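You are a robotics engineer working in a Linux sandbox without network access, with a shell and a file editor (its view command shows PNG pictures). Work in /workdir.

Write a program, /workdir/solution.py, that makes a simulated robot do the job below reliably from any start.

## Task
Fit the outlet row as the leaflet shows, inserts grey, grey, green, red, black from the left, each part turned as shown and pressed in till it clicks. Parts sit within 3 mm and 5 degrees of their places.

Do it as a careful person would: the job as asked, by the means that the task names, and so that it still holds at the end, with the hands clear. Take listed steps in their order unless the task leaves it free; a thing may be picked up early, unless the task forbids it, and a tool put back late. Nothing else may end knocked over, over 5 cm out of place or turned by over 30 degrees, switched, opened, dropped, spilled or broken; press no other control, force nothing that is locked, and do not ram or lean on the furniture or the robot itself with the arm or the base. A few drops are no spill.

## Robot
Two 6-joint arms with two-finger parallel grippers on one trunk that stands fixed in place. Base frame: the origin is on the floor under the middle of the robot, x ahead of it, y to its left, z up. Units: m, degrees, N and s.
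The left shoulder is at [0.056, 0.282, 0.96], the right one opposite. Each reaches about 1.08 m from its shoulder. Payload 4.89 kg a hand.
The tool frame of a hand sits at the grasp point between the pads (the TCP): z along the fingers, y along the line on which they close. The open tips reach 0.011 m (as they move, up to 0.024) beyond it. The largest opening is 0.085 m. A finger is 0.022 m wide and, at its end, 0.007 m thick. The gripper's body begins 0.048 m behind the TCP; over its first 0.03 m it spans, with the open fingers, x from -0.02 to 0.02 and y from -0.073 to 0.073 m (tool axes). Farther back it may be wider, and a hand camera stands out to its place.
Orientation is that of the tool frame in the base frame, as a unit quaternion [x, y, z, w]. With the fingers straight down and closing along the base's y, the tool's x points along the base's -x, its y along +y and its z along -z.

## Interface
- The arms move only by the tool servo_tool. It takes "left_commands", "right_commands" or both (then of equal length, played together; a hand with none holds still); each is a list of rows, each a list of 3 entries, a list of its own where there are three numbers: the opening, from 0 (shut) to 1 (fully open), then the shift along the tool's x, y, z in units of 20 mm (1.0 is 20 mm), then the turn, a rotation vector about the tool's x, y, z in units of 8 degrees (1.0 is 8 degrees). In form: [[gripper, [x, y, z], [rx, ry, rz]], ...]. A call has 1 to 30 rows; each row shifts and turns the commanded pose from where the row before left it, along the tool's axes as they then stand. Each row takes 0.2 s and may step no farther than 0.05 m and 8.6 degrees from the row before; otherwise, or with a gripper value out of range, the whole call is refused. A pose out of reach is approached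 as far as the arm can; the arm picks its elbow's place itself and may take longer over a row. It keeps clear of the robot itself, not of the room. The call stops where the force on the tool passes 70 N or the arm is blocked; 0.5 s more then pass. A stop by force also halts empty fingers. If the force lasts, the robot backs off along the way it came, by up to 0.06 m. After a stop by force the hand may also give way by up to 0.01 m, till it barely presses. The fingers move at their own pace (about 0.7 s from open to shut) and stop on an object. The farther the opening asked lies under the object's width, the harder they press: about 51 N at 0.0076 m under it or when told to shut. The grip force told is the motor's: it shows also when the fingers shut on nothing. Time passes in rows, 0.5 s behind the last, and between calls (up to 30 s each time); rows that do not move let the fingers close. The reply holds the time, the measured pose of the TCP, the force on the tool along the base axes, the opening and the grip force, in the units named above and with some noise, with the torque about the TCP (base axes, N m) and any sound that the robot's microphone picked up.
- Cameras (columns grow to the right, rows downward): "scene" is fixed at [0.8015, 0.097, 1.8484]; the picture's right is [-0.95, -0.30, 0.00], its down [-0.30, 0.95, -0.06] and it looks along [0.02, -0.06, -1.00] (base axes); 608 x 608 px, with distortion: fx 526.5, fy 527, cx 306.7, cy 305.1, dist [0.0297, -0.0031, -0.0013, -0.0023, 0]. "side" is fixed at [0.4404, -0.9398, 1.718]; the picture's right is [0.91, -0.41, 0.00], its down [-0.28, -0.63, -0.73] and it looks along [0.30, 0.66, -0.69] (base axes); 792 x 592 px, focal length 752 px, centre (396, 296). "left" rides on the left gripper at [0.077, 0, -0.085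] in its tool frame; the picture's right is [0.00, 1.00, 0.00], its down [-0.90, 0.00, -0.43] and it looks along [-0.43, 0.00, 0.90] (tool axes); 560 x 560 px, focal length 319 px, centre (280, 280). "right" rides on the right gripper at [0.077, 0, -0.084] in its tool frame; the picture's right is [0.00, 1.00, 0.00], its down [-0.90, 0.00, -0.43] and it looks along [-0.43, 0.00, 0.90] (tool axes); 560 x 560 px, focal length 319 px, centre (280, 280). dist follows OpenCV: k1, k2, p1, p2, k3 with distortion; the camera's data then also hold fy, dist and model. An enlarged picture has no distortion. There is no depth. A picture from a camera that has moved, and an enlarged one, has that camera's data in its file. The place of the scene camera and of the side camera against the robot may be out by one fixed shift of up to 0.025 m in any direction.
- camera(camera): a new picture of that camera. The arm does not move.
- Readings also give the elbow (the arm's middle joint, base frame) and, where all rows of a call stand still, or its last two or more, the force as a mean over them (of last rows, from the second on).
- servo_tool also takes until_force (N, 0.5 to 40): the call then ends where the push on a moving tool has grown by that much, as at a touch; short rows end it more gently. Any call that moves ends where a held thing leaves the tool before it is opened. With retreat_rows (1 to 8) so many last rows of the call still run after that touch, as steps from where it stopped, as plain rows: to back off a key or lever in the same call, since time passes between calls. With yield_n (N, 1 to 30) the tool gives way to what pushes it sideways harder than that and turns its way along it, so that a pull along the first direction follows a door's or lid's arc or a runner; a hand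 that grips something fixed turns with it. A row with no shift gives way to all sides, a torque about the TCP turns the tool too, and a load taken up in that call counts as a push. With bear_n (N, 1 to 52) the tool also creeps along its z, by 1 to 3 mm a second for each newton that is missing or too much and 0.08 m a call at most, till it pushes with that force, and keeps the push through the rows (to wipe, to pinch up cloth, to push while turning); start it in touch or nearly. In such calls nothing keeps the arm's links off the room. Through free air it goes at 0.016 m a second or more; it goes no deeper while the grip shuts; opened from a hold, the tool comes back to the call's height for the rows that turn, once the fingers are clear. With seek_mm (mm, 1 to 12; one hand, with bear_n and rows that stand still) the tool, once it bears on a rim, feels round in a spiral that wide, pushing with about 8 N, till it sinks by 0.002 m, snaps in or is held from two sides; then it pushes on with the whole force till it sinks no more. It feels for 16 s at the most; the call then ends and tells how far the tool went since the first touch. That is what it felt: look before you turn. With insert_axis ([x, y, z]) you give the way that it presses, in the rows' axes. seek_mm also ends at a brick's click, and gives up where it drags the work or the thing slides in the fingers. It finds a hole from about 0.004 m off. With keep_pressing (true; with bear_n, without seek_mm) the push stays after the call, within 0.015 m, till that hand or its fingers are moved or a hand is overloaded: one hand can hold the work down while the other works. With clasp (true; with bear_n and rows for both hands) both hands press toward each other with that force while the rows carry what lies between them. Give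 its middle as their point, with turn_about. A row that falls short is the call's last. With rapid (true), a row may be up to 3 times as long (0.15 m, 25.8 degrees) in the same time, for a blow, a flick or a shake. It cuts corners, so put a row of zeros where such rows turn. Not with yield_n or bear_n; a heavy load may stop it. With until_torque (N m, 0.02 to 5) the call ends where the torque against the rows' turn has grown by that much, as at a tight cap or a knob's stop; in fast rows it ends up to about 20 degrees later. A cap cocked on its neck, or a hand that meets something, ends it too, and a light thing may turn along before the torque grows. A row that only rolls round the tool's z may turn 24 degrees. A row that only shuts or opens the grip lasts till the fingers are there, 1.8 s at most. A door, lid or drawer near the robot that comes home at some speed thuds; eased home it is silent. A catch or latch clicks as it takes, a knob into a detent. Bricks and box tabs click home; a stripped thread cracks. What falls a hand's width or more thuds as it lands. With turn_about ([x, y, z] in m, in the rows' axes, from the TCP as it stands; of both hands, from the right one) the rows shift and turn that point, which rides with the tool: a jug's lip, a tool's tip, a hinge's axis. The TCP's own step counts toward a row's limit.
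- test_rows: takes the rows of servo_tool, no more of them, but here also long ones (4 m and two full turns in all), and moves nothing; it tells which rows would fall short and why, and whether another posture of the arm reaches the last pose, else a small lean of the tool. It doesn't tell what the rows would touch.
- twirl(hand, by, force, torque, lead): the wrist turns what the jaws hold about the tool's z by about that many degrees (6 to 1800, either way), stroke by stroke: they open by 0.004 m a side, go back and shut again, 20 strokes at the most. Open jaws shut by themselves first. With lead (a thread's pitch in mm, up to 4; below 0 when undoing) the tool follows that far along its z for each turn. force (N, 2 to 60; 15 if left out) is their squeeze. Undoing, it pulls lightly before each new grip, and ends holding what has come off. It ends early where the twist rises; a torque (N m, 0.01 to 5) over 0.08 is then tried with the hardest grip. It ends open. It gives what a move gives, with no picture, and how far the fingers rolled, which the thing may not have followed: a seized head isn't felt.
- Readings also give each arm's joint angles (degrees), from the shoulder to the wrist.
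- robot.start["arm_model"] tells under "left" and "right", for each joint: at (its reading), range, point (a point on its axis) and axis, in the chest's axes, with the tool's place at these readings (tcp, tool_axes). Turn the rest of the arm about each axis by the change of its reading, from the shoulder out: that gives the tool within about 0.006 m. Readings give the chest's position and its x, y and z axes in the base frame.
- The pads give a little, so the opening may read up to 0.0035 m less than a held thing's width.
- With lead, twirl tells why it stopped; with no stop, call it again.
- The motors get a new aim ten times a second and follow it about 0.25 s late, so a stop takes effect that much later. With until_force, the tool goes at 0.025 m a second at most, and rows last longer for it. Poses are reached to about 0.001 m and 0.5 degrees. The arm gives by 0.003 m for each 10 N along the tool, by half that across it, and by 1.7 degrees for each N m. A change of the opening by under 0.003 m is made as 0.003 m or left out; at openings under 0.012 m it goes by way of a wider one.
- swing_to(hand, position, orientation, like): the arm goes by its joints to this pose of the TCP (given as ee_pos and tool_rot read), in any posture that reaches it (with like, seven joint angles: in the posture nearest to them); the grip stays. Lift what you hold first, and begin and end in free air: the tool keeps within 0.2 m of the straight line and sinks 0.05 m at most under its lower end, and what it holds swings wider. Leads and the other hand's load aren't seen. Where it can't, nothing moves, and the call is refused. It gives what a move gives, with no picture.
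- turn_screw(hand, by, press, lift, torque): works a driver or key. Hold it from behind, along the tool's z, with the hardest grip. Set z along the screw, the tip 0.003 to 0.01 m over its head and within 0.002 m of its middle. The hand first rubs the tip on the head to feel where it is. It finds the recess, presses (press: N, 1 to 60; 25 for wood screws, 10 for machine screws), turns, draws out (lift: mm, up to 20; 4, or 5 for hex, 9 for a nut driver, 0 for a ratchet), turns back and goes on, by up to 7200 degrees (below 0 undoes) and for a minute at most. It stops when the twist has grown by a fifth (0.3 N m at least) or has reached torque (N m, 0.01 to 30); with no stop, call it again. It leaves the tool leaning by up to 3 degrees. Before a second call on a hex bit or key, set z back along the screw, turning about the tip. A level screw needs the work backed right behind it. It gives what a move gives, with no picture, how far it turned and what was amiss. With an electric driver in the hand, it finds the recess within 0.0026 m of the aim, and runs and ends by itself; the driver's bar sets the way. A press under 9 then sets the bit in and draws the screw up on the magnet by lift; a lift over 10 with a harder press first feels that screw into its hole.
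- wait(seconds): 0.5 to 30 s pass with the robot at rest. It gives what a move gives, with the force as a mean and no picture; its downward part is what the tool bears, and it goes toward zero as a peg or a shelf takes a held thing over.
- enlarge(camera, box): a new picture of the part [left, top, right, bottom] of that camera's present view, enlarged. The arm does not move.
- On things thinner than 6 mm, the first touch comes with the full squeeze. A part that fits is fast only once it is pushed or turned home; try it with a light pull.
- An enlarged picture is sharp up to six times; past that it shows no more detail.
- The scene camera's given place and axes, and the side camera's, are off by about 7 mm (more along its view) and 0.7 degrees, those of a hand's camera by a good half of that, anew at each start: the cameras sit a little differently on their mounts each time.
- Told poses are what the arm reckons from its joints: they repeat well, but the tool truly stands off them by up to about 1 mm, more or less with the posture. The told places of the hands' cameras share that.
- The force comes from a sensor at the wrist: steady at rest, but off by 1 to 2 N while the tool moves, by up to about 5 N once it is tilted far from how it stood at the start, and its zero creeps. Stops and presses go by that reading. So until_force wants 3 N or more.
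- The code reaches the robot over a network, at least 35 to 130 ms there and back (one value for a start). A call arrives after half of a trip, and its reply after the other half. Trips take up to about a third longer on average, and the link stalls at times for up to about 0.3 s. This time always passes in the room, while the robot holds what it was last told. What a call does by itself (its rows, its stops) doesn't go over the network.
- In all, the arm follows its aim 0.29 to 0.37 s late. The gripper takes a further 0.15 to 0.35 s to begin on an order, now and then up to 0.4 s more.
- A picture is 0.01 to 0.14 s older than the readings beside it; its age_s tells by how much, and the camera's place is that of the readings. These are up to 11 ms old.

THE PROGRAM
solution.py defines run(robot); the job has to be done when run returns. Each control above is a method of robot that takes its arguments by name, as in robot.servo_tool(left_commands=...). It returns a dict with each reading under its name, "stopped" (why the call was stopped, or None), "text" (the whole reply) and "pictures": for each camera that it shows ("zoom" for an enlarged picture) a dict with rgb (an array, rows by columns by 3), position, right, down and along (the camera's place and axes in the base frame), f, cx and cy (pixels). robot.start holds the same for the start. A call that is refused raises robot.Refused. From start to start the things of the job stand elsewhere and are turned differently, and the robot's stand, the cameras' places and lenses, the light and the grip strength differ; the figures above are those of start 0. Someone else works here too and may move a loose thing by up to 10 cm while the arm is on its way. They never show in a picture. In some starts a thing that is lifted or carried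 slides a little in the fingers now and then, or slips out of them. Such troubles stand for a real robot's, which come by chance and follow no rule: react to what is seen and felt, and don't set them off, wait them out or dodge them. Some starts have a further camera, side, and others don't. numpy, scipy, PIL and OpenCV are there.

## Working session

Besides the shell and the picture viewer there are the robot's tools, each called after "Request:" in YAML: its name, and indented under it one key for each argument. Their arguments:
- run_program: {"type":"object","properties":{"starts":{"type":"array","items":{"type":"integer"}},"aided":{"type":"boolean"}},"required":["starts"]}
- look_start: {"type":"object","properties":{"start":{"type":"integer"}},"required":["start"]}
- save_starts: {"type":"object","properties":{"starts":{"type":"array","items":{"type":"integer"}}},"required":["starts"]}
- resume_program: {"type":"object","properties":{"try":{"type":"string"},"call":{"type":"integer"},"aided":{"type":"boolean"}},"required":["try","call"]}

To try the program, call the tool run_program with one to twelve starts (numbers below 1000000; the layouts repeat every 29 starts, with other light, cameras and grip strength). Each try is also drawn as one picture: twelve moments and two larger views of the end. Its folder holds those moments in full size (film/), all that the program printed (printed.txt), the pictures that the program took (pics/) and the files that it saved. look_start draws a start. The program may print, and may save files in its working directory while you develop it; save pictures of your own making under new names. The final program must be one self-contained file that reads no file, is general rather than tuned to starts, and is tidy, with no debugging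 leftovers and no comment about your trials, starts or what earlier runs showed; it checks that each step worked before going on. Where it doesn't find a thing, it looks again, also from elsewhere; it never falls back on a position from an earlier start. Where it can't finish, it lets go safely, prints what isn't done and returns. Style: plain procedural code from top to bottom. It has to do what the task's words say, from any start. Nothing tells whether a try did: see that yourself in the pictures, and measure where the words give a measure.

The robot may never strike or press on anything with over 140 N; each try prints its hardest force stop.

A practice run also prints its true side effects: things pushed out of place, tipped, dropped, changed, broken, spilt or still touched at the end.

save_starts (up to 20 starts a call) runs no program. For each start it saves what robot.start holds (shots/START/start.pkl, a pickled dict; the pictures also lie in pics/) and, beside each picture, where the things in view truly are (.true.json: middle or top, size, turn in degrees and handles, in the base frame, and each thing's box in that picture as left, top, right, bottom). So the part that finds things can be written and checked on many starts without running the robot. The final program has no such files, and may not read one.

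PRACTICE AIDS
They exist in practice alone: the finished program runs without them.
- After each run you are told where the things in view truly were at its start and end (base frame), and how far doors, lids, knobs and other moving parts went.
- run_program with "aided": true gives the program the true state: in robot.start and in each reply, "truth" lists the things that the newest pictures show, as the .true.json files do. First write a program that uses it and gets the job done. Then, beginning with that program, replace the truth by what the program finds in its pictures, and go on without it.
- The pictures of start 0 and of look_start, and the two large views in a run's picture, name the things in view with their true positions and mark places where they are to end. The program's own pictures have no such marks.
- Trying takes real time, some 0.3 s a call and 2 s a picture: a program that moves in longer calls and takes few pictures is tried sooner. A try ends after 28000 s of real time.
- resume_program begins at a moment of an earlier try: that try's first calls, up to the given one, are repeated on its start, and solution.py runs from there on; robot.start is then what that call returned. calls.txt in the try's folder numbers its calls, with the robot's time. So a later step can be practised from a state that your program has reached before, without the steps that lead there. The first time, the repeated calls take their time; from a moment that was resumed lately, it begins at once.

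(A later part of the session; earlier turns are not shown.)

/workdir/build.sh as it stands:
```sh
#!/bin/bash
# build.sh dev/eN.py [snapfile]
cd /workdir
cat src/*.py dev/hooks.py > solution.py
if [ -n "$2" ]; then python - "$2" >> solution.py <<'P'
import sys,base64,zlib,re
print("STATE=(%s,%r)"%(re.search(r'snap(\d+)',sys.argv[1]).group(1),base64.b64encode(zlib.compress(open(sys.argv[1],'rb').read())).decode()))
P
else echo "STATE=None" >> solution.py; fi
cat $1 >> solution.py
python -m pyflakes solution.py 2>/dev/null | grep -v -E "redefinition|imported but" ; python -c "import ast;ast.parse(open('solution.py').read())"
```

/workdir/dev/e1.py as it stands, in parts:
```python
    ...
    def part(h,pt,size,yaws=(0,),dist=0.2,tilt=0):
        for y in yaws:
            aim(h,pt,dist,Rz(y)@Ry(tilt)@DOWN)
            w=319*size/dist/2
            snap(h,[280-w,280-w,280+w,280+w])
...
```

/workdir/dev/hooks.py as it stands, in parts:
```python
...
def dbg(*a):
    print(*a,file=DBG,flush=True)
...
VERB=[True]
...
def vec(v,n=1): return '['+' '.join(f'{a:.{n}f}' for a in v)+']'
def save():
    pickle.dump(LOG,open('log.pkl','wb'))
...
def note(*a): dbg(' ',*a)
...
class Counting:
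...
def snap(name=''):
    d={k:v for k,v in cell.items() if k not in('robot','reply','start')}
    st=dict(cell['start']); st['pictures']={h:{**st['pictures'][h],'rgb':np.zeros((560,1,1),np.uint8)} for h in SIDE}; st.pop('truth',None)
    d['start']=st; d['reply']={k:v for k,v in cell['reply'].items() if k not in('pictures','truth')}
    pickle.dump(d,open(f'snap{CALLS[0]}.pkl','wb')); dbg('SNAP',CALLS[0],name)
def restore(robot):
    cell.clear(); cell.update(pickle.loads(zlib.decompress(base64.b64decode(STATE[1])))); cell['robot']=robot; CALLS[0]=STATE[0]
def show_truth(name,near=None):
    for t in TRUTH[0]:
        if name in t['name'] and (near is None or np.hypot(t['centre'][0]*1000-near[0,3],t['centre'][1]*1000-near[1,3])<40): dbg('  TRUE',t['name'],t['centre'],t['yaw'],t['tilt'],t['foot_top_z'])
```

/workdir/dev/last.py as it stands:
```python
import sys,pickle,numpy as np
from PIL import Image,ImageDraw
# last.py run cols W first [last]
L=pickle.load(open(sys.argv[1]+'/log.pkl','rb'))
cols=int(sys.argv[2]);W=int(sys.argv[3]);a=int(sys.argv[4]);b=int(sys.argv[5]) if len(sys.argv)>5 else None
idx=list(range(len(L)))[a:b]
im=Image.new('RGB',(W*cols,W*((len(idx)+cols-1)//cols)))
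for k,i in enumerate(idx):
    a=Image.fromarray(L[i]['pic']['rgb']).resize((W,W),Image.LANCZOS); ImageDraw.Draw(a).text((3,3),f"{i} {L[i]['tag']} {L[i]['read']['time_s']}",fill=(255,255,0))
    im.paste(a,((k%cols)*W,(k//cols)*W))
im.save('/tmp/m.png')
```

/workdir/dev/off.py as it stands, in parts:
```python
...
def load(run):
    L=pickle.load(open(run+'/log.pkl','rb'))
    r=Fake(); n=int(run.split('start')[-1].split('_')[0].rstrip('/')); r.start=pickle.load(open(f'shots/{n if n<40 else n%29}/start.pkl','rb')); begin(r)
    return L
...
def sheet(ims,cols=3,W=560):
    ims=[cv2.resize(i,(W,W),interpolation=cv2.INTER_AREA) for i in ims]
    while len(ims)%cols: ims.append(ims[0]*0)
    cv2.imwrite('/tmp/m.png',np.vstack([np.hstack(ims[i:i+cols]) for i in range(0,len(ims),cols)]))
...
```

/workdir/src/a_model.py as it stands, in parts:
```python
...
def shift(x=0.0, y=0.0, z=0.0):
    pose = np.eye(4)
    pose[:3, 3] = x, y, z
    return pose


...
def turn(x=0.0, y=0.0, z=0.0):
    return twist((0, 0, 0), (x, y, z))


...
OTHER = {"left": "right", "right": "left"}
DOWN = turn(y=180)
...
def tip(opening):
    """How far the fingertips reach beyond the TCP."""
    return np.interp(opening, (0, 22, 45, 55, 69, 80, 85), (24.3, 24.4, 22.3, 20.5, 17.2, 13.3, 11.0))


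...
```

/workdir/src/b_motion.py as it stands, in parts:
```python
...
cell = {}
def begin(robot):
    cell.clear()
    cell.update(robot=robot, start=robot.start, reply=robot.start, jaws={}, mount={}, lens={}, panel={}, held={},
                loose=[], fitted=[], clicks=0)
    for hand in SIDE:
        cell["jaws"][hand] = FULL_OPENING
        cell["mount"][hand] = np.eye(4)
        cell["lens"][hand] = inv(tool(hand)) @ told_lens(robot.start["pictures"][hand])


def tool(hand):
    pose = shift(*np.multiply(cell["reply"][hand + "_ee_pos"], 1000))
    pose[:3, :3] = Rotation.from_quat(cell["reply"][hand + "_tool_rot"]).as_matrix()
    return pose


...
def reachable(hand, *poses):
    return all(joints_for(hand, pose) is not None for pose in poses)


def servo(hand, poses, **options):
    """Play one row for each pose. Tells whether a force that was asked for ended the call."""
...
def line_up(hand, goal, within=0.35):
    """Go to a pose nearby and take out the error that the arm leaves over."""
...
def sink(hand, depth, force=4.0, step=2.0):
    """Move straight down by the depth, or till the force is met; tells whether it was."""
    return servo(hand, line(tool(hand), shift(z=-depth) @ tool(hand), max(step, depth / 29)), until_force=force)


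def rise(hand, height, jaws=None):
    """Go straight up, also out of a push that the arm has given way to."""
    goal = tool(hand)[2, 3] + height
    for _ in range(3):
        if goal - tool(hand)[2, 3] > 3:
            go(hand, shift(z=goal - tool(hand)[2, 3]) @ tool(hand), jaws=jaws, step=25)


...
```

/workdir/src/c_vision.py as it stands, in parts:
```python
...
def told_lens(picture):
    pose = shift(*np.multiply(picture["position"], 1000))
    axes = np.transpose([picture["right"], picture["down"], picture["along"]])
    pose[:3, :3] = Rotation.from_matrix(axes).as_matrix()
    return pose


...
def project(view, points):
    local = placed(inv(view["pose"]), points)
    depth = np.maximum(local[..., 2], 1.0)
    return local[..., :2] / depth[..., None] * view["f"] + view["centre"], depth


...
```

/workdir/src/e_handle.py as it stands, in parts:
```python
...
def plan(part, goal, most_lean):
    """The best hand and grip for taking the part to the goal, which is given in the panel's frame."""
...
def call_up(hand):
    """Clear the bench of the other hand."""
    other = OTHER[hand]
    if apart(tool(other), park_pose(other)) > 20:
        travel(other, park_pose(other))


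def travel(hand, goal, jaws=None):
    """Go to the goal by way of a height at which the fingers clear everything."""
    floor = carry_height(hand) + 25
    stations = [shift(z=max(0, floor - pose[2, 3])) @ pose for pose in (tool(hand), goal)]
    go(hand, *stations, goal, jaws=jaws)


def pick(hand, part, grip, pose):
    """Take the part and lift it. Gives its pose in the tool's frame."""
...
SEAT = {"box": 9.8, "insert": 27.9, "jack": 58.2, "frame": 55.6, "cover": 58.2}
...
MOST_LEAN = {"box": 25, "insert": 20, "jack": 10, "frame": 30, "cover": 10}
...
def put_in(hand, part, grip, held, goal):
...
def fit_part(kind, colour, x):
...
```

```bash
cd /workdir && cut -c1-160 runs/024*/dbg.txt | grep -v -E "^ *$|inspect|gripped"
```

```text
SNAP 207 ('insert', 'grey', -142.0)
  direct left 0 [724.4 256.0 779.0] yaw 62.3
  held [-0.80 -0.47 -0.22] 0.74 free [-0.7 -0.6 0.1 -0.2 -0.3 -0.3] 0.73
  goal [-0.14 -0.50 -0.19] 0.84 level [0.07 -0.25 -0.81] 0.81
  line 4 [0.3 -0.3 0.1] [-0.2 -0.1 -0.1]
  left over 3.8 of 26.2
  lies [-0.08 0.49 1.24 -0.00 -0.00 0.27] 0.7083333333333334
   234 321s l [819.7 142.7 822.0] F [-6.0 2.5 24.9] w 0.0 41 ('bear_n', 25) heard: snap
  press left 0 [-5.2 -5.7 -7.0] after -6.4 click
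  sits [0.26 0.19 -0.03 -0.00 -0.00 0.21] 0.7066666666666667
  TRUE power insert [0.82, 0.142, 0.786] -90.0 0 [0.768, 0.805]
SNAP 240 ('insert', 'grey', -71.0)
  direct left 0 [863.5 371.0 779.1] yaw -8.6
  held [-0.75 -0.22 0.01] 0.73 free [-0.7 -0.4 -0.1 -0.5 -0.0 -0.0] 0.73
  goal [-0.16 0.01 -0.02] 1.0 level [-0.17 -0.02 0.11] 1.0
  line 3 [-0.1 0.3 -0.0] [-0.5 -0.2 -0.1]
  left over 5.8 of 26.2
  lies [-0.16 -0.19 1.22 -0.00 -0.00 -0.45] 0.6875
   263 361s l [820.5 71.7 822.2] F [-4.4 1.1 23.4] w 0.0 41 ('bear_n', 25) heard: snap
  press left 0 [-5.3 -5.7 -6.8] after -6.5 click
  sits [-0.19 0.07 -0.03 -0.00 -0.00 -0.43] 0.7333333333333333
  TRUE power insert [0.82, 0.071, 0.786] -90.0 0 [0.768, 0.805]
SNAP 269 ('insert', 'green', 0.0)
  direct left 0 [826.3 279.8 779.1] yaw -4.3
  held [-0.68 0.22 -0.10] 0.74 free [-0.7 -0.3 0.6 -0.2 -0.0 -0.1] 0.79
  goal [-0.34 0.19 -0.31] 1.0 level [-0.34 0.21 -0.07] 1.0
  line 4 [-0.1 -0.5 -0.2] [0.1 -0.2 0.1]
  left over 6.5 of 26.2
  lies [-0.18 0.90 1.49 -0.00 -0.00 -0.57] 0.7916666666666666
   295 404s l [820.2 0.7 828.9] F [-7.5 4.2 34.0] w 0.0 41 ('bear_n', 35) heard: snap
  press left 0 [1.6 1.4 1.2 -0.1] after 0.1 click
  sits [-0.03 0.52 0.08 0.00 -0.00 -0.60] 0.875
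  TRUE charger insert [0.82, 0.0, 0.786] -91.0 0 [0.768, 0.805]
SNAP 301 ('insert', 'red', 71.0)
  direct left 0 [966.8 400.1 779.1] yaw 116.5
  held [-0.85 -0.37 -0.15] 0.77 free [-0.8 -0.3 -0.1 -0.4 -0.2 -0.2] 0.76
  goal [-0.42 0.45 0.17] 1.0 level [0.41 -0.50 3.18] 1.0
  line 4 [-0.2 0.4 -0.2] [-0.1 0.0 -0.0]
  left over 5.3 of 26.2
  lies [0.24 1.48 1.40 -0.00 -0.00 -0.04] 0.6875
   327 449s l [819.2 -70.0 828.9] F [-7.8 5.6 34.1] w 0.0 41 ('bear_n', 35) heard: snap
  press left 0 [1.2 1.0 0.9 -0.1] after 0.1 click
  sits [-0.15 1.00 0.08 -0.00 -0.00 -0.03] 0.8133333333333334
  TRUE aerial insert [0.82, -0.071, 0.789] -90.0 0 [0.768, 0.81]
SNAP 333 ('insert', 'black', 142.0)
  direct left 10 [705.2 422.6 778.8] yaw 2.9 tilt [-9.9 -0.5]
  held [-0.84 0.78 -0.06] 0.61 free [-0.8 0.7 0.6 0.4 0.0 -0.2] 0.73
  goal [-0.35 0.85 0.03] 1.0 level [-0.43 0.72 0.32] 1.0
  line 0 [0.1 0.2 0.0] [-0.0 0.1 -0.1]
  left over 6.4 of 26.2
  lies [-0.43 1.63 1.43 -0.00 0.00 -0.41] 0.7708333333333334
   355 497s r [820.2 -142.4 828.4] F [-6.3 -1.8 25.2] w 0.0 41 ('bear_n', 25) heard: snap
  press right 0 [1.3 1.1 0.0] after 0.2 click
  sits [0.32 -0.29 0.45 0.00 -0.00 -0.53] 0.8266666666666667
  TRUE data insert [0.82, -0.142, 0.786] -91.0 0 [0.768, 0.805]
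SNAP 361 ('frame', None, 0.0)
  direct right 15 [933.7 -44.7 770.5] yaw 1.8 tilt [-14.8 -0.4]
  held [-0.16 -0.58 -0.18] 0.83 free [-0.5 -1.1 0.2 -0.5 -0.1 -0.3] 0.79
  goal [-0.25 -0.09 -0.14] 0.52 level [-0.27 -0.24 0.08] 0.51
  line 4 [0.1 -0.8 0.3] [-0.0 -0.1 0.0]
  left over 2.1 of 14.0
  lies [-0.05 -0.53 1.25 -0.00 0.01 0.09] 0.8111111111111111
   387 540s r [819.9 -0.3 826.6] F [-8.0 -3.7 33.7] w 64.0 13 ('bear_n', 35) heard: snap
   388 541s r [819.9 -0.2 827.5] e [-0.0 0.1 -5.1] [0.1 0.1 -0.0] F [-0.7 0.5 3.1] w 61.6 1 stopped in row 2 (right hand): the held thing left the tool; the com
  press right 0 [2.0 1.6 1.8 0.6] after 0.6 click
  sits [-0.09 -0.85 0.02 0.01 -0.00 0.05] 0.9483870967741935
  TRUE five-way frame [0.82, 0.0, 0.803] -90.0 0 [0.796, 0.809]
```

```bash
cd /workdir && python - <<'P'
exec(open('dev/off.py').read())
ims=[]
for n in (0,3,7,10,13,17,20,24,27):
    s=pickle.load(open(f'shots/{n}/start.pkl','rb')); p=s['pictures']['scene']
    v=dict(pose=told_lens(p),f=p['f'],centre=np.array([p['cx'],p['cy']]))
    im=p['rgb'][...,::-1].copy()
    c=np.array([[1015,-220,740],[1015,220,740],[1185,220,995],[1185,-220,995]])
    cv2.polylines(im,[project(v,c)[0].astype(np.int32)],True,(255,0,255),1)
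    cv2.putText(im,str(n),(5,20),0,.7,(0,255,255),2)
    ims.append(im)
sheet(ims,3,500)
P
```

```text
(no output)
```

View /tmp/m.png

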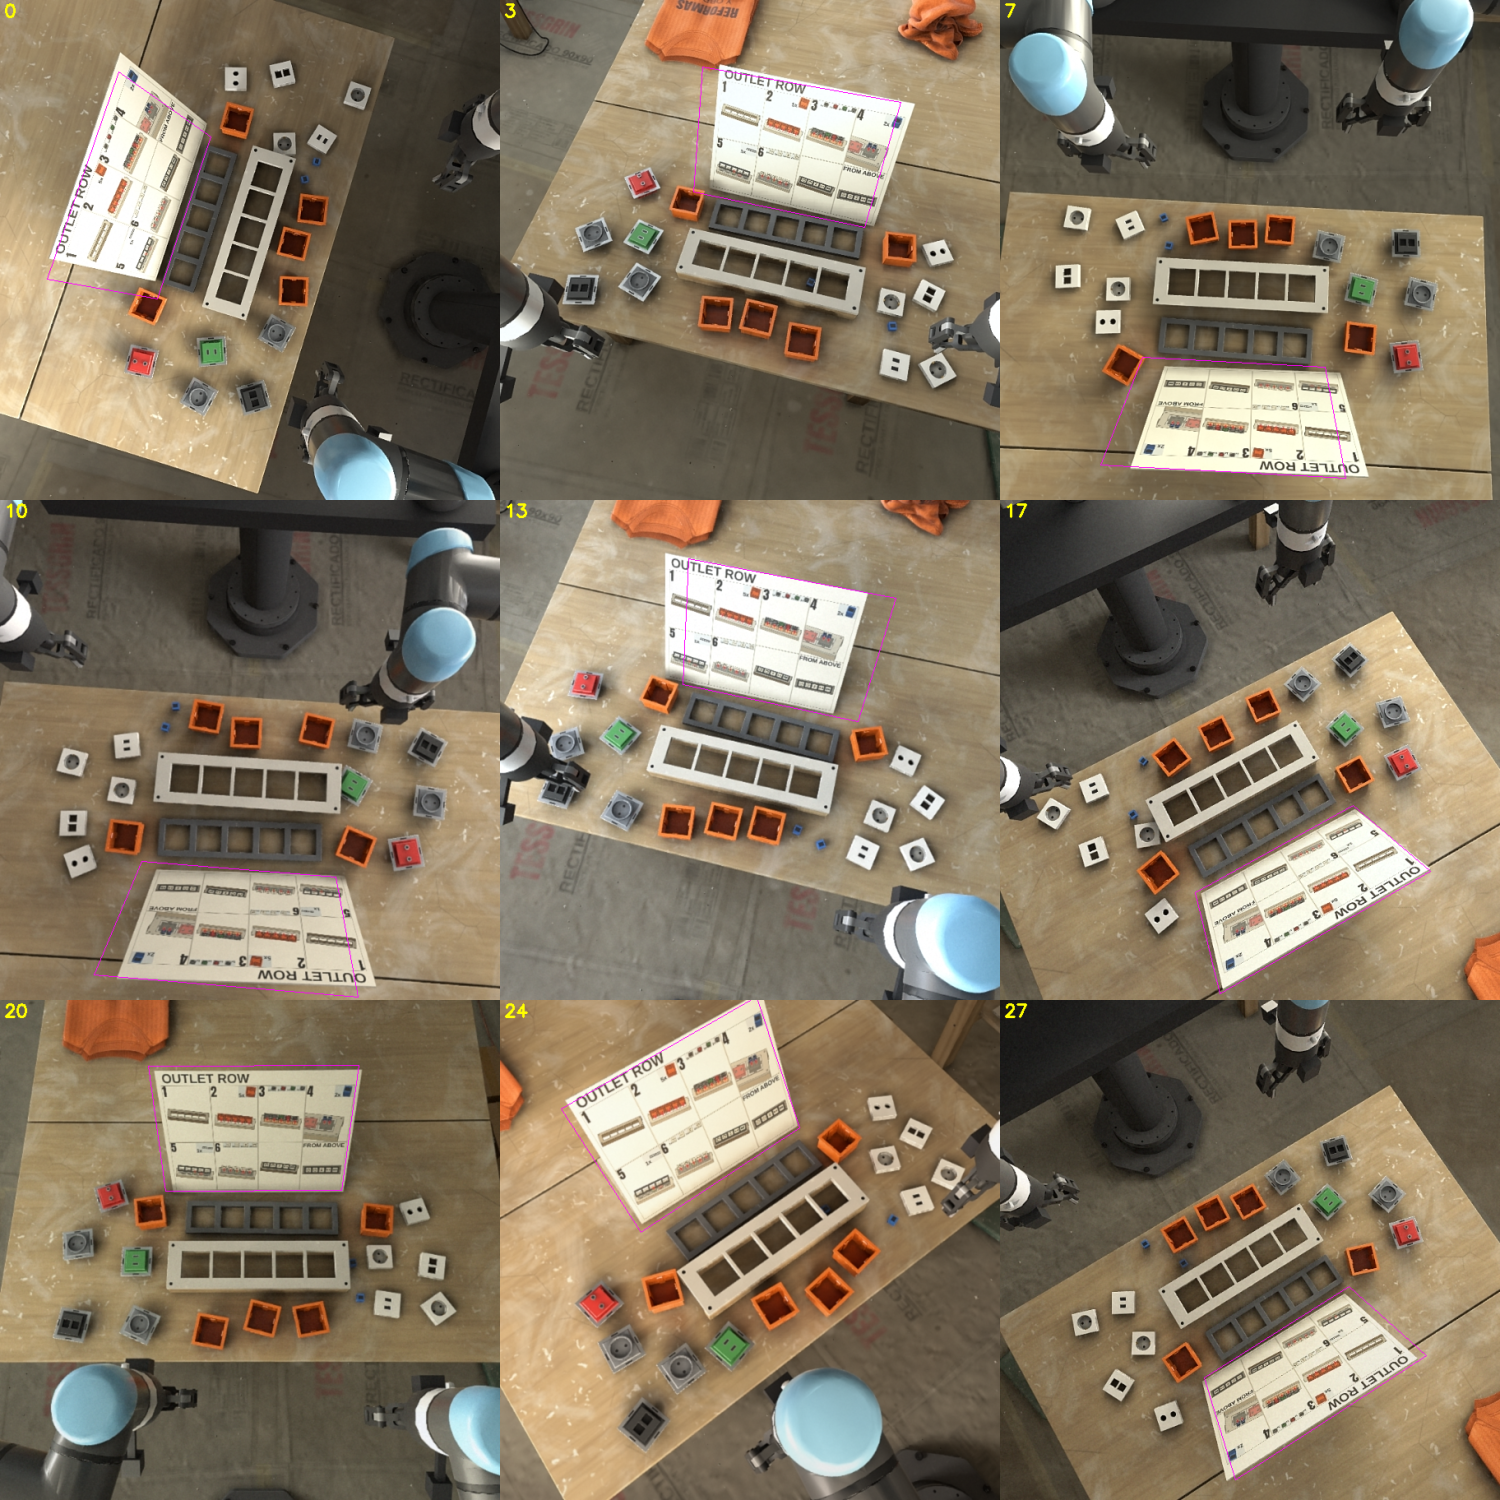

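```bash
cd /workdir && cat > dev/e14.py <<'P'
def press(hand, part, goal, end):
    kind = part["kind"]
    x,height={'box':(0,8),'frame':(35.5,12.4),'insert':(0,36.6),'cover':(0,13.3)}[kind]
    jaws=41 if kind=='cover' else 0
    for lean, hand in itertools.product((0, 10, 20), (hand, OTHER[hand])):
        top = cell["panel"][hand] @ goal @ shift(x,0,height) @ turn(z=90) @ turn(y=-lean) @ DOWN @ shift(z=-tip(jaws))
        if reachable(hand, top, shift(z=70) @ top):
            break
    call_up(hand); clicks = cell["clicks"]
    up=50 if kind=='box' else 22
    travel(hand, shift(z=up) @ top, jaws=jaws)
    line_up(hand, shift(z=up-8) @ top, 0.8)
    VERB[0]=True
    sink(hand, up+6, 4, 2)
    VERB[0]=False
    heights = [tool(hand)[2, 3] - top[2, 3]]
    for force in (15, 25, 35, 45, 52):
        if cell["clicks"] > clicks: break
        servo(hand, [tool(hand)] * 4, bear_n=force)
        heights.append(tool(hand)[2, 3] - top[2, 3])
    rise(hand, 6); sink(hand, 12, 4, 1)
    note("press", hand, lean, vec(heights), "after", round(tool(hand)[2, 3] - top[2, 3], 1), "click" if cell["clicks"] > clicks else "NO CLICK")
    rise(hand, up+10)
    return cell["clicks"] > clicks
def run(robot):
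    robot=Counting(robot); VERB[0]=False
    try:
        restore(robot)
        cell['to do']=TODO(cell['to do'])
        while cell['to do']:
            step=cell['to do'][0]; snap(str(step)); TAG[0]=str(step[:2])
            fit_part(*step); show_truth(step[0],cell['fitted'][-1]['pose'])
            cell['to do'].pop(0)
    except Trouble as t:
        dbg('TROUBLE',t)
    finally:
        save()
def TODO(t):
    if t[0][0]=='box': return t[:1]+[('insert','grey',-71.0),('insert','grey',-142.0)]
    return [t[0],('cover','grey',-71.0),('cover','grey',-142.0)]
P
./build.sh dev/e14.py runs/014_start1/snap179.pkl
```

```text
(no output)
```

Request:
resume_program:
  try: "014_start1"
  call: 179
  aided: true

```text
start 1: the program ran to its end; ended at 379 s after 94 calls; force stops 0; side effects: none; picture: runs/025_start1/film.png
truly, at the start (base frame, m): flush box middle [0.925, 0.272, 0.762], turned -86.0 degrees; flush box middle [0.678, 0.101, 0.762], turned -95.0 degrees; flush box middle [0.701, 0.003, 0.762], turned -97.0 degrees; flush box middle [0.688, -0.114, 0.762], turned -96.0 degrees; flush box middle [0.948, -0.258, 0.762], turned -70.0 degrees; power insert middle [0.723, 0.255, 0.758], turned -27.0 degrees; power insert middle [0.863, 0.371, 0.758], turned -98.0 degrees; charger insert middle [0.825, 0.28, 0.758], turned -94.0 degrees; aerial insert middle [0.966, 0.4, 0.761], turned 27.0 degrees; data insert middle [0.707, 0.422, 0.758], turned -87.0 degrees; network jack middle [0.671, -0.185, 0.748], turned -104.0 degrees; network jack middle [0.732, -0.22, 0.748], turned -108.0 degrees; five-way frame middle [0.939, -0.009, 0.746], turned -88.0 degrees; power cover middle [0.696, -0.416, 0.747], turned -83.0 degrees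; power cover middle [0.82, -0.248, 0.747], turned -14.0 degrees; charger cover middle [0.722, -0.282, 0.747], turned -87.0 degrees
truly, at the end (base frame, m): flush box middle [0.82, 0.142, 0.772], turned -90.0 degrees; flush box middle [0.82, 0.071, 0.772], turned -90.0 degrees; flush box middle [0.82, 0.0, 0.772], turned -90.0 degrees; flush box middle [0.82, -0.071, 0.772], turned -90.0 degrees; flush box middle [0.82, -0.142, 0.772], turned -90.0 degrees; power insert middle [0.821, 0.07, 0.786], turned -90.0 degrees; power insert middle [0.82, 0.142, 0.786], turned -90.0 degrees; charger insert middle [0.825, 0.28, 0.758], turned -94.0 degrees; aerial insert middle [0.966, 0.4, 0.761], turned 27.0 degrees; data insert middle [0.707, 0.422, 0.758], turned -87.0 degrees; network jack middle [0.671, -0.185, 0.748], turned -104.0 degrees; network jack middle [0.732, -0.22, 0.748], turned -108.0 degrees; five-way frame middle [0.939, -0.009, 0.746], turned -88.0 degrees; power cover middle [0.696, -0.416, 0.747], turned -83.0 degrees; power cover middle [0.82, -0.248, 0.747], turned -14.0 degrees; charger cover middle [0.722, -0.282, 0.747], turned -87.0 degrees
```

```bash
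cd /workdir && cut -c1-160 runs/025*/dbg.txt | grep -v -E "^ *$|gripped"; ./build.sh dev/e14.py runs/024_start1/snap361.pkl
```

```text
SNAP 179 ('box', None, 142.0)
  direct right 0 [947.9 -259.0 793.9] yaw 19.6
  inspect right box None [947.6 -258.1 739.3] yaw -70.4 [0.89] []
  held [0.18 0.44 0.04] 0.75 free [0.8 -0.7 0.8 -1.3 -0.4 -0.3] 0.71
  goal [-0.00 0.10 -0.07] 0.62 level [-1.82 -1.34 4.03] 0.66
  line 1 [0.2 -0.1 0.1] [0.1 0.3 0.2]
  left over 5.7 of 42.0
  lies [0.09 -0.22 1.24 -0.00 -0.00 0.10] 0.9193548387096774
   200 275s r [819.6 -142.7 779.0] F [-0.3 0.1 1.8] w 0.0 37 ('until_force', 4) TOUCH
   202 278s r [819.6 -142.7 777.6] F [-7.8 -2.3 23.6] w 0.0 41 ('bear_n', 25) heard: snap
  press right 0 [-2.7 -3.1 -4.1] after -3.9 click
  TRUE flush box [0.82, -0.142, 0.772] -90.0 0 [0.75, 0.794]
SNAP 207 ('insert', 'grey', -71.0)
  direct left 0 [724.4 256.0 779.0] yaw 62.3
  inspect left insert grey [723.5 256.1 740.2] yaw -27.8 [0.85 1.  ] [0.85]
  held [-0.58 -0.36 -0.14] 0.73 free [-0.6 -0.6 0.1 -0.5 -0.0 -0.1] 0.74
  goal [-0.09 -0.28 0.13] 0.9 level [-0.06 -0.26 -0.04] 0.94
  line 4 [0.1 0.3 -0.2] [0.3 0.0 -0.4]
  left over 3.6 of 26.2
  lies [-0.05 -0.32 1.13 -0.00 0.00 0.31] 0.6458333333333334
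   231 322s l [820.7 71.7 822.4] F [0.1 0.4 1.2] w 0.0 41 ('until_force', 4) TOUCH
  press left 0 [-6.6 -6.9 -7.0 -7.1 -7.2 -7.2] after -6.7 NO CLICK
  no click
  TRUE power insert [0.821, 0.071, 0.786] -90.0 0 [0.768, 0.805]
SNAP 241 ('insert', 'grey', -142.0)
  direct left 0 [863.5 371.0 779.1] yaw -8.6
  inspect left insert grey [863.7 371.3 740.0] yaw -98.5 [0.71 1.  ] [0.74]
  held [-0.36 0.03 -0.13] 0.67 free [-0.2 -0.3 -0.0 -0.8 -0.4 -0.3] 0.74
  goal [0.58 -0.17 -0.98] 0.81 level [0.53 0.15 -1.14] 0.84
  line 3 [0.1 -0.3 -0.2] [0.0 -0.2 0.2]
  left over 5.4 of 26.2
  lies [-0.48 -1.27 1.19 -0.00 0.00 -0.04] 0.625
   263 366s l [821.0 142.2 822.5] F [0.7 0.4 1.3] w 0.0 41 ('until_force', 4) TOUCH
  press left 0 [-6.5 -6.9 -7.0 -7.3 -7.4 -7.4] after -6.8 NO CLICK
  no click
  TRUE power insert [0.82, 0.142, 0.786] -90.0 0 [0.768, 0.805]
```

Request:
resume_program:
  try: "024_start1"
  call: 361
  aided: true

```text
start 1: the program ran to its end; ended at 635 s after 82 calls; force stops 0; side effects: none; picture: runs/026_start1/film.png
truly, at the start (base frame, m): flush box middle [0.925, 0.272, 0.762], turned -86.0 degrees; flush box middle [0.678, 0.101, 0.762], turned -95.0 degrees; flush box middle [0.701, 0.003, 0.762], turned -97.0 degrees; flush box middle [0.688, -0.114, 0.762], turned -96.0 degrees; flush box middle [0.948, -0.258, 0.762], turned -70.0 degrees; power insert middle [0.723, 0.255, 0.758], turned -27.0 degrees; power insert middle [0.863, 0.371, 0.758], turned -98.0 degrees; charger insert middle [0.825, 0.28, 0.758], turned -94.0 degrees; aerial insert middle [0.966, 0.4, 0.761], turned 27.0 degrees; data insert middle [0.707, 0.422, 0.758], turned -87.0 degrees; network jack middle [0.671, -0.185, 0.748], turned -104.0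 degrees; network jack middle [0.732, -0.22, 0.748], turned -108.0 degrees; five-way frame middle [0.939, -0.009, 0.746], turned -88.0 degrees; power cover middle [0.696, -0.416, 0.747], turned -83.0 degrees; power cover middle [0.82, -0.248, 0.747], turned -14.0 degrees; charger cover middle [0.722, -0.282, 0.747], turned -87.0 degrees
truly, at the end (base frame, m): flush box middle [0.82, 0.142, 0.772], turned -90.0 degrees; flush box middle [0.82, 0.071, 0.772], turned -90.0 degrees; flush box middle [0.82, -0.071, 0.772], turned -90.0 degrees; flush box middle [0.82, -0.142, 0.772], turned -90.0 degrees; power insert middle [0.82, 0.142, 0.786], turned -90.0 degrees; power insert middle [0.82, 0.071, 0.786], turned -90.0 degrees; charger insert middle [0.82, 0.0, 0.786], turned -91.0 degrees; aerial insert middle [0.82, -0.071, 0.789], turned -90.0 degrees; data insert middle [0.82, -0.142, 0.786], turned -91.0 degrees; network jack middle [0.671, -0.185, 0.748], turned -104.0 degrees; network jack middle [0.732, -0.22, 0.748], turned -108.0 degrees; five-way frame middle [0.82, 0.0, 0.803], turned -90.0 degrees; power cover middle [0.82, 0.142, 0.805], turned -89.0 degrees; power cover middle [0.82, 0.071, 0.805], turned -90.0 degrees; charger cover middle [0.722, -0.282, 0.747], turned -87.0 degrees; aerial cover middle [0.925, -0.407, 0.747], turned -102.0 degrees
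```

```bash
cd /workdir && cut -c1-160 runs/026*/dbg.txt | grep -v -E "^ *$|gripped"
```

```text
SNAP 361 ('frame', None, 0.0)
  direct right 15 [933.7 -44.7 770.5] yaw 1.8 tilt [-14.8 -0.4]
  inspect right frame None [939.0 -8.6 739.6] yaw -88.2 [0.95] []
  held [-0.72 -0.30 -0.11] 0.74 free [-0.4 0.1 -0.1 -1.5 0.2 0.1] 0.69
  goal [-0.22 -0.48 0.24] 0.63 level [-0.21 -0.64 0.44] 0.63
  line 1 [0.1 0.1 -0.0] [0.1 0.3 0.1]
  left over 3.7 of 14.0
  lies [0.25 -0.75 1.46 0.00 0.00 0.04] 0.8021978021978022
   380 530s r [820.5 -36.2 833.8] F [0.3 0.2 1.6] w 0.0 40 ('until_force', 4) TOUCH
   383 535s r [820.8 -36.2 832.6] F [-7.8 -3.6 35.2] w 0.0 41 ('bear_n', 35) heard: snap
  press right 0 [1.9 1.7 1.3 0.7] after 0.8 click
  TRUE five-way frame [0.82, 0.0, 0.803] -90.0 0 [0.796, 0.809]
SNAP 388 ('cover', 'grey', -71.0)
  direct right 0 [819.4 -247.6 766.9] yaw 75.8
  inspect right cover grey [820.2 -248.3 739.5] yaw -14.3 [1.   0.88] [1.38]
  held [-0.05 0.06 0.25] 0.84 free [-0.0 0.8 -1.0 0.3 -0.2 -0.1] 0.91
  goal [0.38 -0.94 -0.10] 0.5 level [0.17 -0.67 -0.83] 0.88
  line 4 [0.1 -0.5 0.2] [-0.3 0.1 -0.0]
  left over 10.9 of 10.0
   406 569s r [819.2 70.0 829.0] F [-0.3 0.7 1.9] w 54.7 20 ('bear_n', 10) ('seek_mm', 3) ('insert_axis', [-2.9998980034678824e-05, -0.005999796006935764, 0.999
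  left over 3.7 of 10.0 [-0.7 -0.1 3.7]
  lies [0.07 -0.90 1.27 0.00 -0.00 -0.17] 0.68
   413 584s l [820.7 71.9 835.9] F [0.3 0.4 1.0] w 41.3 1 ('until_force', 4) TOUCH
   414 585s l [820.5 71.9 834.5] F [-2.3 1.4 13.4] w 41.6 1 ('bear_n', 15) heard: snap
  press left 0 [1.5 0.1] after 0.2 click
  TRUE power cover [0.82, 0.071, 0.805] -90.0 0 [0.799, 0.812]
SNAP 418 ('cover', 'grey', -142.0)
  direct right 10 [691.8 -416.3 766.6] yaw 6.4 tilt [-9.9 -1.1]
  inspect right cover grey [695.4 -416.6 739.7] yaw -83.6 [1.   0.83] [1.33]
  held [0.21 -0.46 -0.55] 0.8 free [0.2 0.7 -1.0 0.4 0.4 0.1] 0.91
  goal [0.49 -1.26 0.06] 0.77 level [0.49 -1.26 -0.02] 0.77
  line 0 [0.2 -0.3 -0.4] [-0.3 -0.1 0.2]
  left over 4.9 of 10.0
  lies [-0.02 -1.21 1.35 0.00 -0.00 0.75] 0.66
   438 628s l [821.1 142.9 835.7] F [1.1 0.2 1.4] w 41.3 0 ('until_force', 4) TOUCH
   439 630s l [821.3 142.6 834.5] F [-3.6 0.9 14.2] w 41.6 2 ('bear_n', 15) heard: snap
  press left 0 [1.3 0.1] after 0.3 click
  TRUE power cover [0.82, 0.142, 0.805] -89.0 0 [0.799, 0.812]
```

```bash
cd /workdir && for r in 009 010 011 012 013 014; do echo == $r; grep -E "inspect|press|snap|SNAP" runs/${r}_start1/dbg.txt | grep -v -E "insert|cover|jack|frame" | cut -c1-130 | tail -14; done; for r in 015 016 017 018 019 020 021; do echo == $r; grep -E "inspect.*jack|TRUE.*jack|press|snap|pop" runs/${r}_start1/dbg.txt | cut -c1-130 | head -10; done
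```

```text
== 009
  inspect left box None (678.5 102.2 740.2) yaw -94.6 [1.] []
  inspect left box None (701.1 4.1 740.3) yaw -96.9 [1.] []
  inspect left box None (687.9 -112.4 740.3) yaw -96.3 [0.98] []
  inspect left box None (925.2 272.5 740.2) yaw 4.2 [0.91] []
  inspect right box None (947.7 -258.7 739.8) yaw 19.7 [0.81] []
SNAP 60 
  inspect left box None (701.2 4.2 740.2) yaw -96.9 [0.84] []
SNAP 70 
SNAP 82 
== 010
  inspect left box None [701.4 3.9 740.2] yaw -96.9 [0.79] []
SNAP 71 
SNAP 83 
   87 120s l [821.2 71.8 812.5] F [-3.3 2.0 22.3] w 57.3 7 ('bear_n', 25) heard: snap
== 011
  inspect left box None [678.8 102.2 740.2] yaw -94.7 [1.] []
  inspect left box None [701.1 4.0 740.3] yaw -97.1 [0.97] []
  inspect left box None [687.5 -112.5 740.3] yaw -96.4 [0.98] []
  inspect left box None [925.8 271.6 740.2] yaw 4.1 [0.89] []
  inspect right box None [947.9 -259.0 739.8] yaw 19.6 [0.74] []
SNAP 63 ('box', None, 0.0)
  inspect left box None [701.3 4.3 740.1] yaw -97.0 [0.81] []
   87 114s l [820.0 0.4 813.2] F [-5.8 0.4 24.7] w 56.3 10 ('bear_n', 25) heard: snap
== 012
== 013
== 014
  inspect right box None [947.9 -258.3 739.6] yaw -70.3 [0.89] []
   201 274s r [820.4 -142.1 811.9] F [-3.1 -1.5 21.6] w 56.3 5 ('bear_n', 25) heard: snap
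  press right 0 [1.0 0.1 -1.5] after -0.4 click
   228 314s l [820.7 142.5 821.9] F [-6.1 2.7 24.7] w 0.0 41 ('bear_n', 25) heard: snap
  press left 0 [-5.0 -5.5 -6.8] after -6.3 click
   254 351s l [820.6 71.9 822.3] F [-6.8 3.5 24.3] w 0.0 41 ('bear_n', 25) heard: snap
  press left 0 [-4.8 -5.2 -6.4] after -6.0 click
   282 390s l [819.6 0.4 828.8] F [-10.5 3.7 34.8] w 0.0 41 ('bear_n', 35) heard: snap
  press left 0 [1.6 1.4 1.2 0.1] after 0.3 click
   309 431s l [818.7 -70.9 828.8] F [-6.3 3.6 34.5] w 0.0 41 ('bear_n', 35) heard: snap
  press left 0 [1.5 1.3 1.1 0.1] after 0.3 click
   336 477s r [820.0 -142.2 828.7] F [-5.6 -1.6 25.1] w 0.0 41 ('bear_n', 25) heard: snap
  press right 0 [1.8 1.6 0.6] after 0.8 click
  press right 0 [10.5 10.3 10.2 10.1 10.1 10.0] after 10.4 NO CLICK
== 015
== 016
  inspect right jack None [732.1 -219.9 739.6] yaw -107.8 [1.] [0.42]
  press right 0 [0.2 0.1 0.0 -0.1 -0.1 -0.2] after 0.2 NO CLICK
  TRUE network jack [0.82, -0.132, 0.807] -91.0 0 [0.799, 0.815]
  inspect right jack None [670.7 -185.2 740.2] yaw -104.3 [0.83] [0.42]
  press right 0 [0.3 0.2 0.1 0.0 0.0 0.0] after 0.4 NO CLICK
  TRUE network jack [0.82, -0.153, 0.807] -90.0 0 [0.799, 0.815]
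  TRUE network jack [0.82, -0.132, 0.807] -90.0 0 [0.799, 0.815]
   424 600s r [820.9 -0.1 825.3] F [-8.5 -3.0 40.8] w 68.8 18 ('bear_n', 45) heard: snap
   426 603s r [820.9 0.0 829.1] e [-0.1 0.1 -2.2] [-0.0 -0.1 -0.0] F [0.1 0.0 0.5] w 63.2 0 heard: pop
  press right 0 [2.0 1.5 1.7 1.6 -0.7] after 2.0 click
== 017
  TRUE network jack [0.671, -0.185, 0.748] -104.0 0 [0.74, 0.756]
  TRUE network jack [0.82, -0.132, 0.82] -90.0 1 [0.812, 0.829]
  TRUE network jack [0.671, -0.185, 0.748] -104.0 0 [0.74, 0.756]
  TRUE network jack [0.82, -0.132, 0.82] -90.0 1 [0.812, 0.829]
   392 557s r [819.9 -153.0 838.3] F [-5.8 -1.4 28.3] w 0.0 41 ('bear_n', 30) heard: snap
  TRUE network jack [0.671, -0.185, 0.748] -104.0 0 [0.74, 0.756]
  TRUE network jack [0.82, -0.153, 0.807] -90.0 0 [0.798, 0.815]
== 018
  inspect right jack None [732.1 -219.9 739.6] yaw -107.8 [1.] [0.42]
  TRUE network jack [0.82, -0.132, 0.807] -90.0 0 [0.799, 0.815]
  press right 0 [0.3 0.1 0.0 -0.1 -0.1 -0.2] after 0.3 NO CLICK
  TRUE network jack [0.82, -0.132, 0.807] -90.0 0 [0.799, 0.815]
  inspect right jack None [670.9 -185.4 740.2] yaw -104.4 [0.75] [0.42]
  TRUE network jack [0.82, -0.153, 0.807] -90.0 0 [0.799, 0.815]
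  TRUE network jack [0.82, -0.132, 0.807] -90.0 0 [0.799, 0.815]
  press right 0 [0.4 0.2 0.1 0.0 0.0 -0.1] after 0.4 NO CLICK
  TRUE network jack [0.82, -0.153, 0.807] -90.0 0 [0.799, 0.815]
  TRUE network jack [0.82, -0.132, 0.807] -90.0 0 [0.799, 0.815]
== 019
  inspect right jack None [732.3 -219.9 739.6] yaw -107.8 [1.] [0.42]
  TRUE network jack [0.82, -0.153, 0.811] -90.0 1 [0.803, 0.82]
   364 518s r [819.9 -152.8 838.4] F [-2.9 0.2 19.5] w 0.0 41 ('bear_n', 25) heard: snap
  press right 0 [4.6 4.3 0.1] after 0.3 click
  TRUE network jack [0.82, -0.153, 0.807] -90.0 0 [0.798, 0.815]
  inspect right jack None [670.8 -185.5 740.2] yaw -104.3 [0.75] [0.42]
  TRUE network jack [0.82, -0.132, 0.812] -90.0 3 [0.803, 0.82]
  TRUE network jack [0.82, -0.153, 0.807] -90.0 0 [0.798, 0.815]
   393 572s r [820.4 -132.6 838.3] F [-3.5 -3.0 24.6] w 0.0 41 ('bear_n', 25) heard: snap
  press right 0 [5.2 3.4 0.0] after 0.4 click
== 020
  inspect right jack None [671.1 -185.3 740.2] yaw -104.3 [0.83] [0.42]
  press right 0 [0.5 0.4 0.3 -0.1 -0.1 -0.2] after 0.2 NO CLICK
== 021
  inspect right jack None [671.0 -185.2 740.2] yaw -104.3 [0.75] [0.42]
   367 521s r [819.3 -132.2 838.5] F [-5.4 -1.8 23.5] w 0.0 40 ('bear_n', 25) heard: snap
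  press right 0 [4.0 3.4 0.2] after 0.3 click
  inspect right jack None [732.0 -220.2 739.6] yaw -107.7 [1.] [0.42]
   398 566s r [820.1 -152.3 838.5] F [-5.9 -1.3 20.3] w 0.0 41 ('bear_n', 25) heard: snap
  press right 0 [6.1 4.6 0.2] after 0.3 click
```

```bash
cd /workdir && python - <<'P'
s=open('dev/e14.py').read()
s=s[:s.index('def run')]+'''
def put(kind,colour,x,near):
    goal = shift(x, 0, SEAT[kind])
    parts = [part for part in cell["loose"] if (part["kind"], part["colour"]) == (kind, colour)]
    part = min(parts, key=lambda part: norm(part["pose"][:2,3]-near))
    hand, grip, pose = plan(part, goal, MOST_LEAN[kind])
    held = pick(hand, part, grip, pose)
    end = put_in(hand, part, grip, held, goal)
    press(hand, part, goal, end)
    cell["fitted"].append({**part, "pose": end, "goal": goal}); snap((kind,colour,x))
def run(robot):
    robot=Counting(robot); VERB[0]=False
    try:
        restore(robot)
        put('box',None,0,(678,101))
        put('box',None,-71,(701,3))
        put('box',None,-142,(925,272))
        put('box',None,71,(688,-114))
        put('box',None,142,(948,-258))
        put('insert','grey',-142,(723,255))
        put('insert','grey',-71,(863,371))
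        put('insert','green',0,(863,371))
    except Trouble as t:
        dbg('TROUBLE',t)
    finally:
        save()
'''
open('dev/e15.py','w').write(s)
P
./build.sh dev/e15.py runs/014_start1/snap63.pkl
```

```text
(no output)
```

Request:
resume_program:
  try: "014_start1"
  call: 63

```text
start 1: the program ran to its end; ended at 214 s after 89 calls; force stops 0; side effects: none; picture: runs/027_start1/film.png
truly, at the start (base frame, m): flush box middle [0.925, 0.272, 0.762], turned -86.0 degrees; flush box middle [0.678, 0.101, 0.762], turned -95.0 degrees; flush box middle [0.701, 0.003, 0.762], turned -97.0 degrees; flush box middle [0.688, -0.114, 0.762], turned -96.0 degrees; flush box middle [0.948, -0.258, 0.762], turned -70.0 degrees; power insert middle [0.723, 0.255, 0.758], turned -27.0 degrees; power insert middle [0.863, 0.371, 0.758], turned -98.0 degrees; charger insert middle [0.825, 0.28, 0.758], turned -94.0 degrees; aerial insert middle [0.966, 0.4, 0.761], turned 27.0 degrees; data insert middle [0.707, 0.422, 0.758], turned -87.0 degrees; network jack middle [0.671, -0.185, 0.748], turned -104.0 degrees; network jack middle [0.732, -0.22, 0.748], turned -108.0 degrees; five-way frame middle [0.939, -0.009, 0.746], turned -88.0 degrees; power cover middle [0.696, -0.416, 0.747], turned -83.0 degrees; power cover middle [0.82, -0.248, 0.747], turned -14.0 degrees; charger cover middle [0.722, -0.282, 0.747], turned -87.0 degrees
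truly, at the end (base frame, m): flush box middle [0.82, 0.142, 0.772], turned -90.0 degrees; flush box middle [0.82, 0.0, 0.772], turned -90.0 degrees; flush box middle [0.82, 0.071, 0.772], turned -90.0 degrees; flush box middle [0.688, -0.114, 0.762], turned -96.0 degrees; flush box middle [0.948, -0.258, 0.762], turned -70.0 degrees; power insert middle [0.723, 0.255, 0.758], turned -27.0 degrees; power insert middle [0.863, 0.371, 0.758], turned -98.0 degrees; charger insert middle [0.825, 0.28, 0.758], turned -94.0 degrees; aerial insert middle [0.966, 0.4, 0.761], turned 27.0 degrees; data insert middle [0.707, 0.422, 0.758], turned -87.0 degrees; network jack middle [0.671, -0.185, 0.748], turned -104.0 degrees; network jack middle [0.732, -0.22, 0.748], turned -108.0 degrees; five-way frame middle [0.939, -0.009, 0.746], turned -88.0 degrees; power cover middle [0.696, -0.416, 0.747], turned -83.0 degrees; power cover middle [0.82, -0.248, 0.747], turned -14.0 degrees; charger cover middle [0.722, -0.282, 0.747], turned -87.0 degrees
```

```bash
cd /workdir && cut -c1-160 runs/027*/dbg.txt | grep -E "press|SNAP|TROUB|left over|lies"
```

```text
  left over 4.1 of 42.0
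  lies [-0.35 -0.02 1.37 -0.00 -0.00 -0.31] 0.6290322580645161
  press left 0 [-3.0 -3.1 -3.3 -4.4] after -4.2 click
SNAP 95 ('box', None, 0)
  left over 5.9 of 42.0
  lies [-0.22 -0.18 1.29 -0.00 -0.00 -0.02] 0.6129032258064516
  press left 0 [-3.1 -4.0] after -4.0 click
SNAP 119 ('box', None, -71)
  left over 6.6 of 42.0
  lies [-0.27 -0.51 1.33 -0.00 -0.00 -0.18] 0.6612903225806451
  press left 0 [-3.2 -3.4 -4.2] after -4.1 click
SNAP 149 ('box', None, -142)
TROUBLE the box is not where it was
```

```bash
cd /workdir && tail -5 runs/027*/dbg.txt | cut -c1-200; python dev/last.py runs/027_start1 2 560 -2
```

```text
   144 199s l [820.4 142.1 778.1] F [-9.7 3.1 24.1] w 0.0 41 ('bear_n', 25) heard: snap
  press left 0 [-3.2 -3.4 -4.2] after -4.1 click
SNAP 149 ('box', None, -142)
  inspect right box None [686.8 -114.1 740.5] yaw -96.4 [0.45] []
TROUBLE the box is not where it was
```

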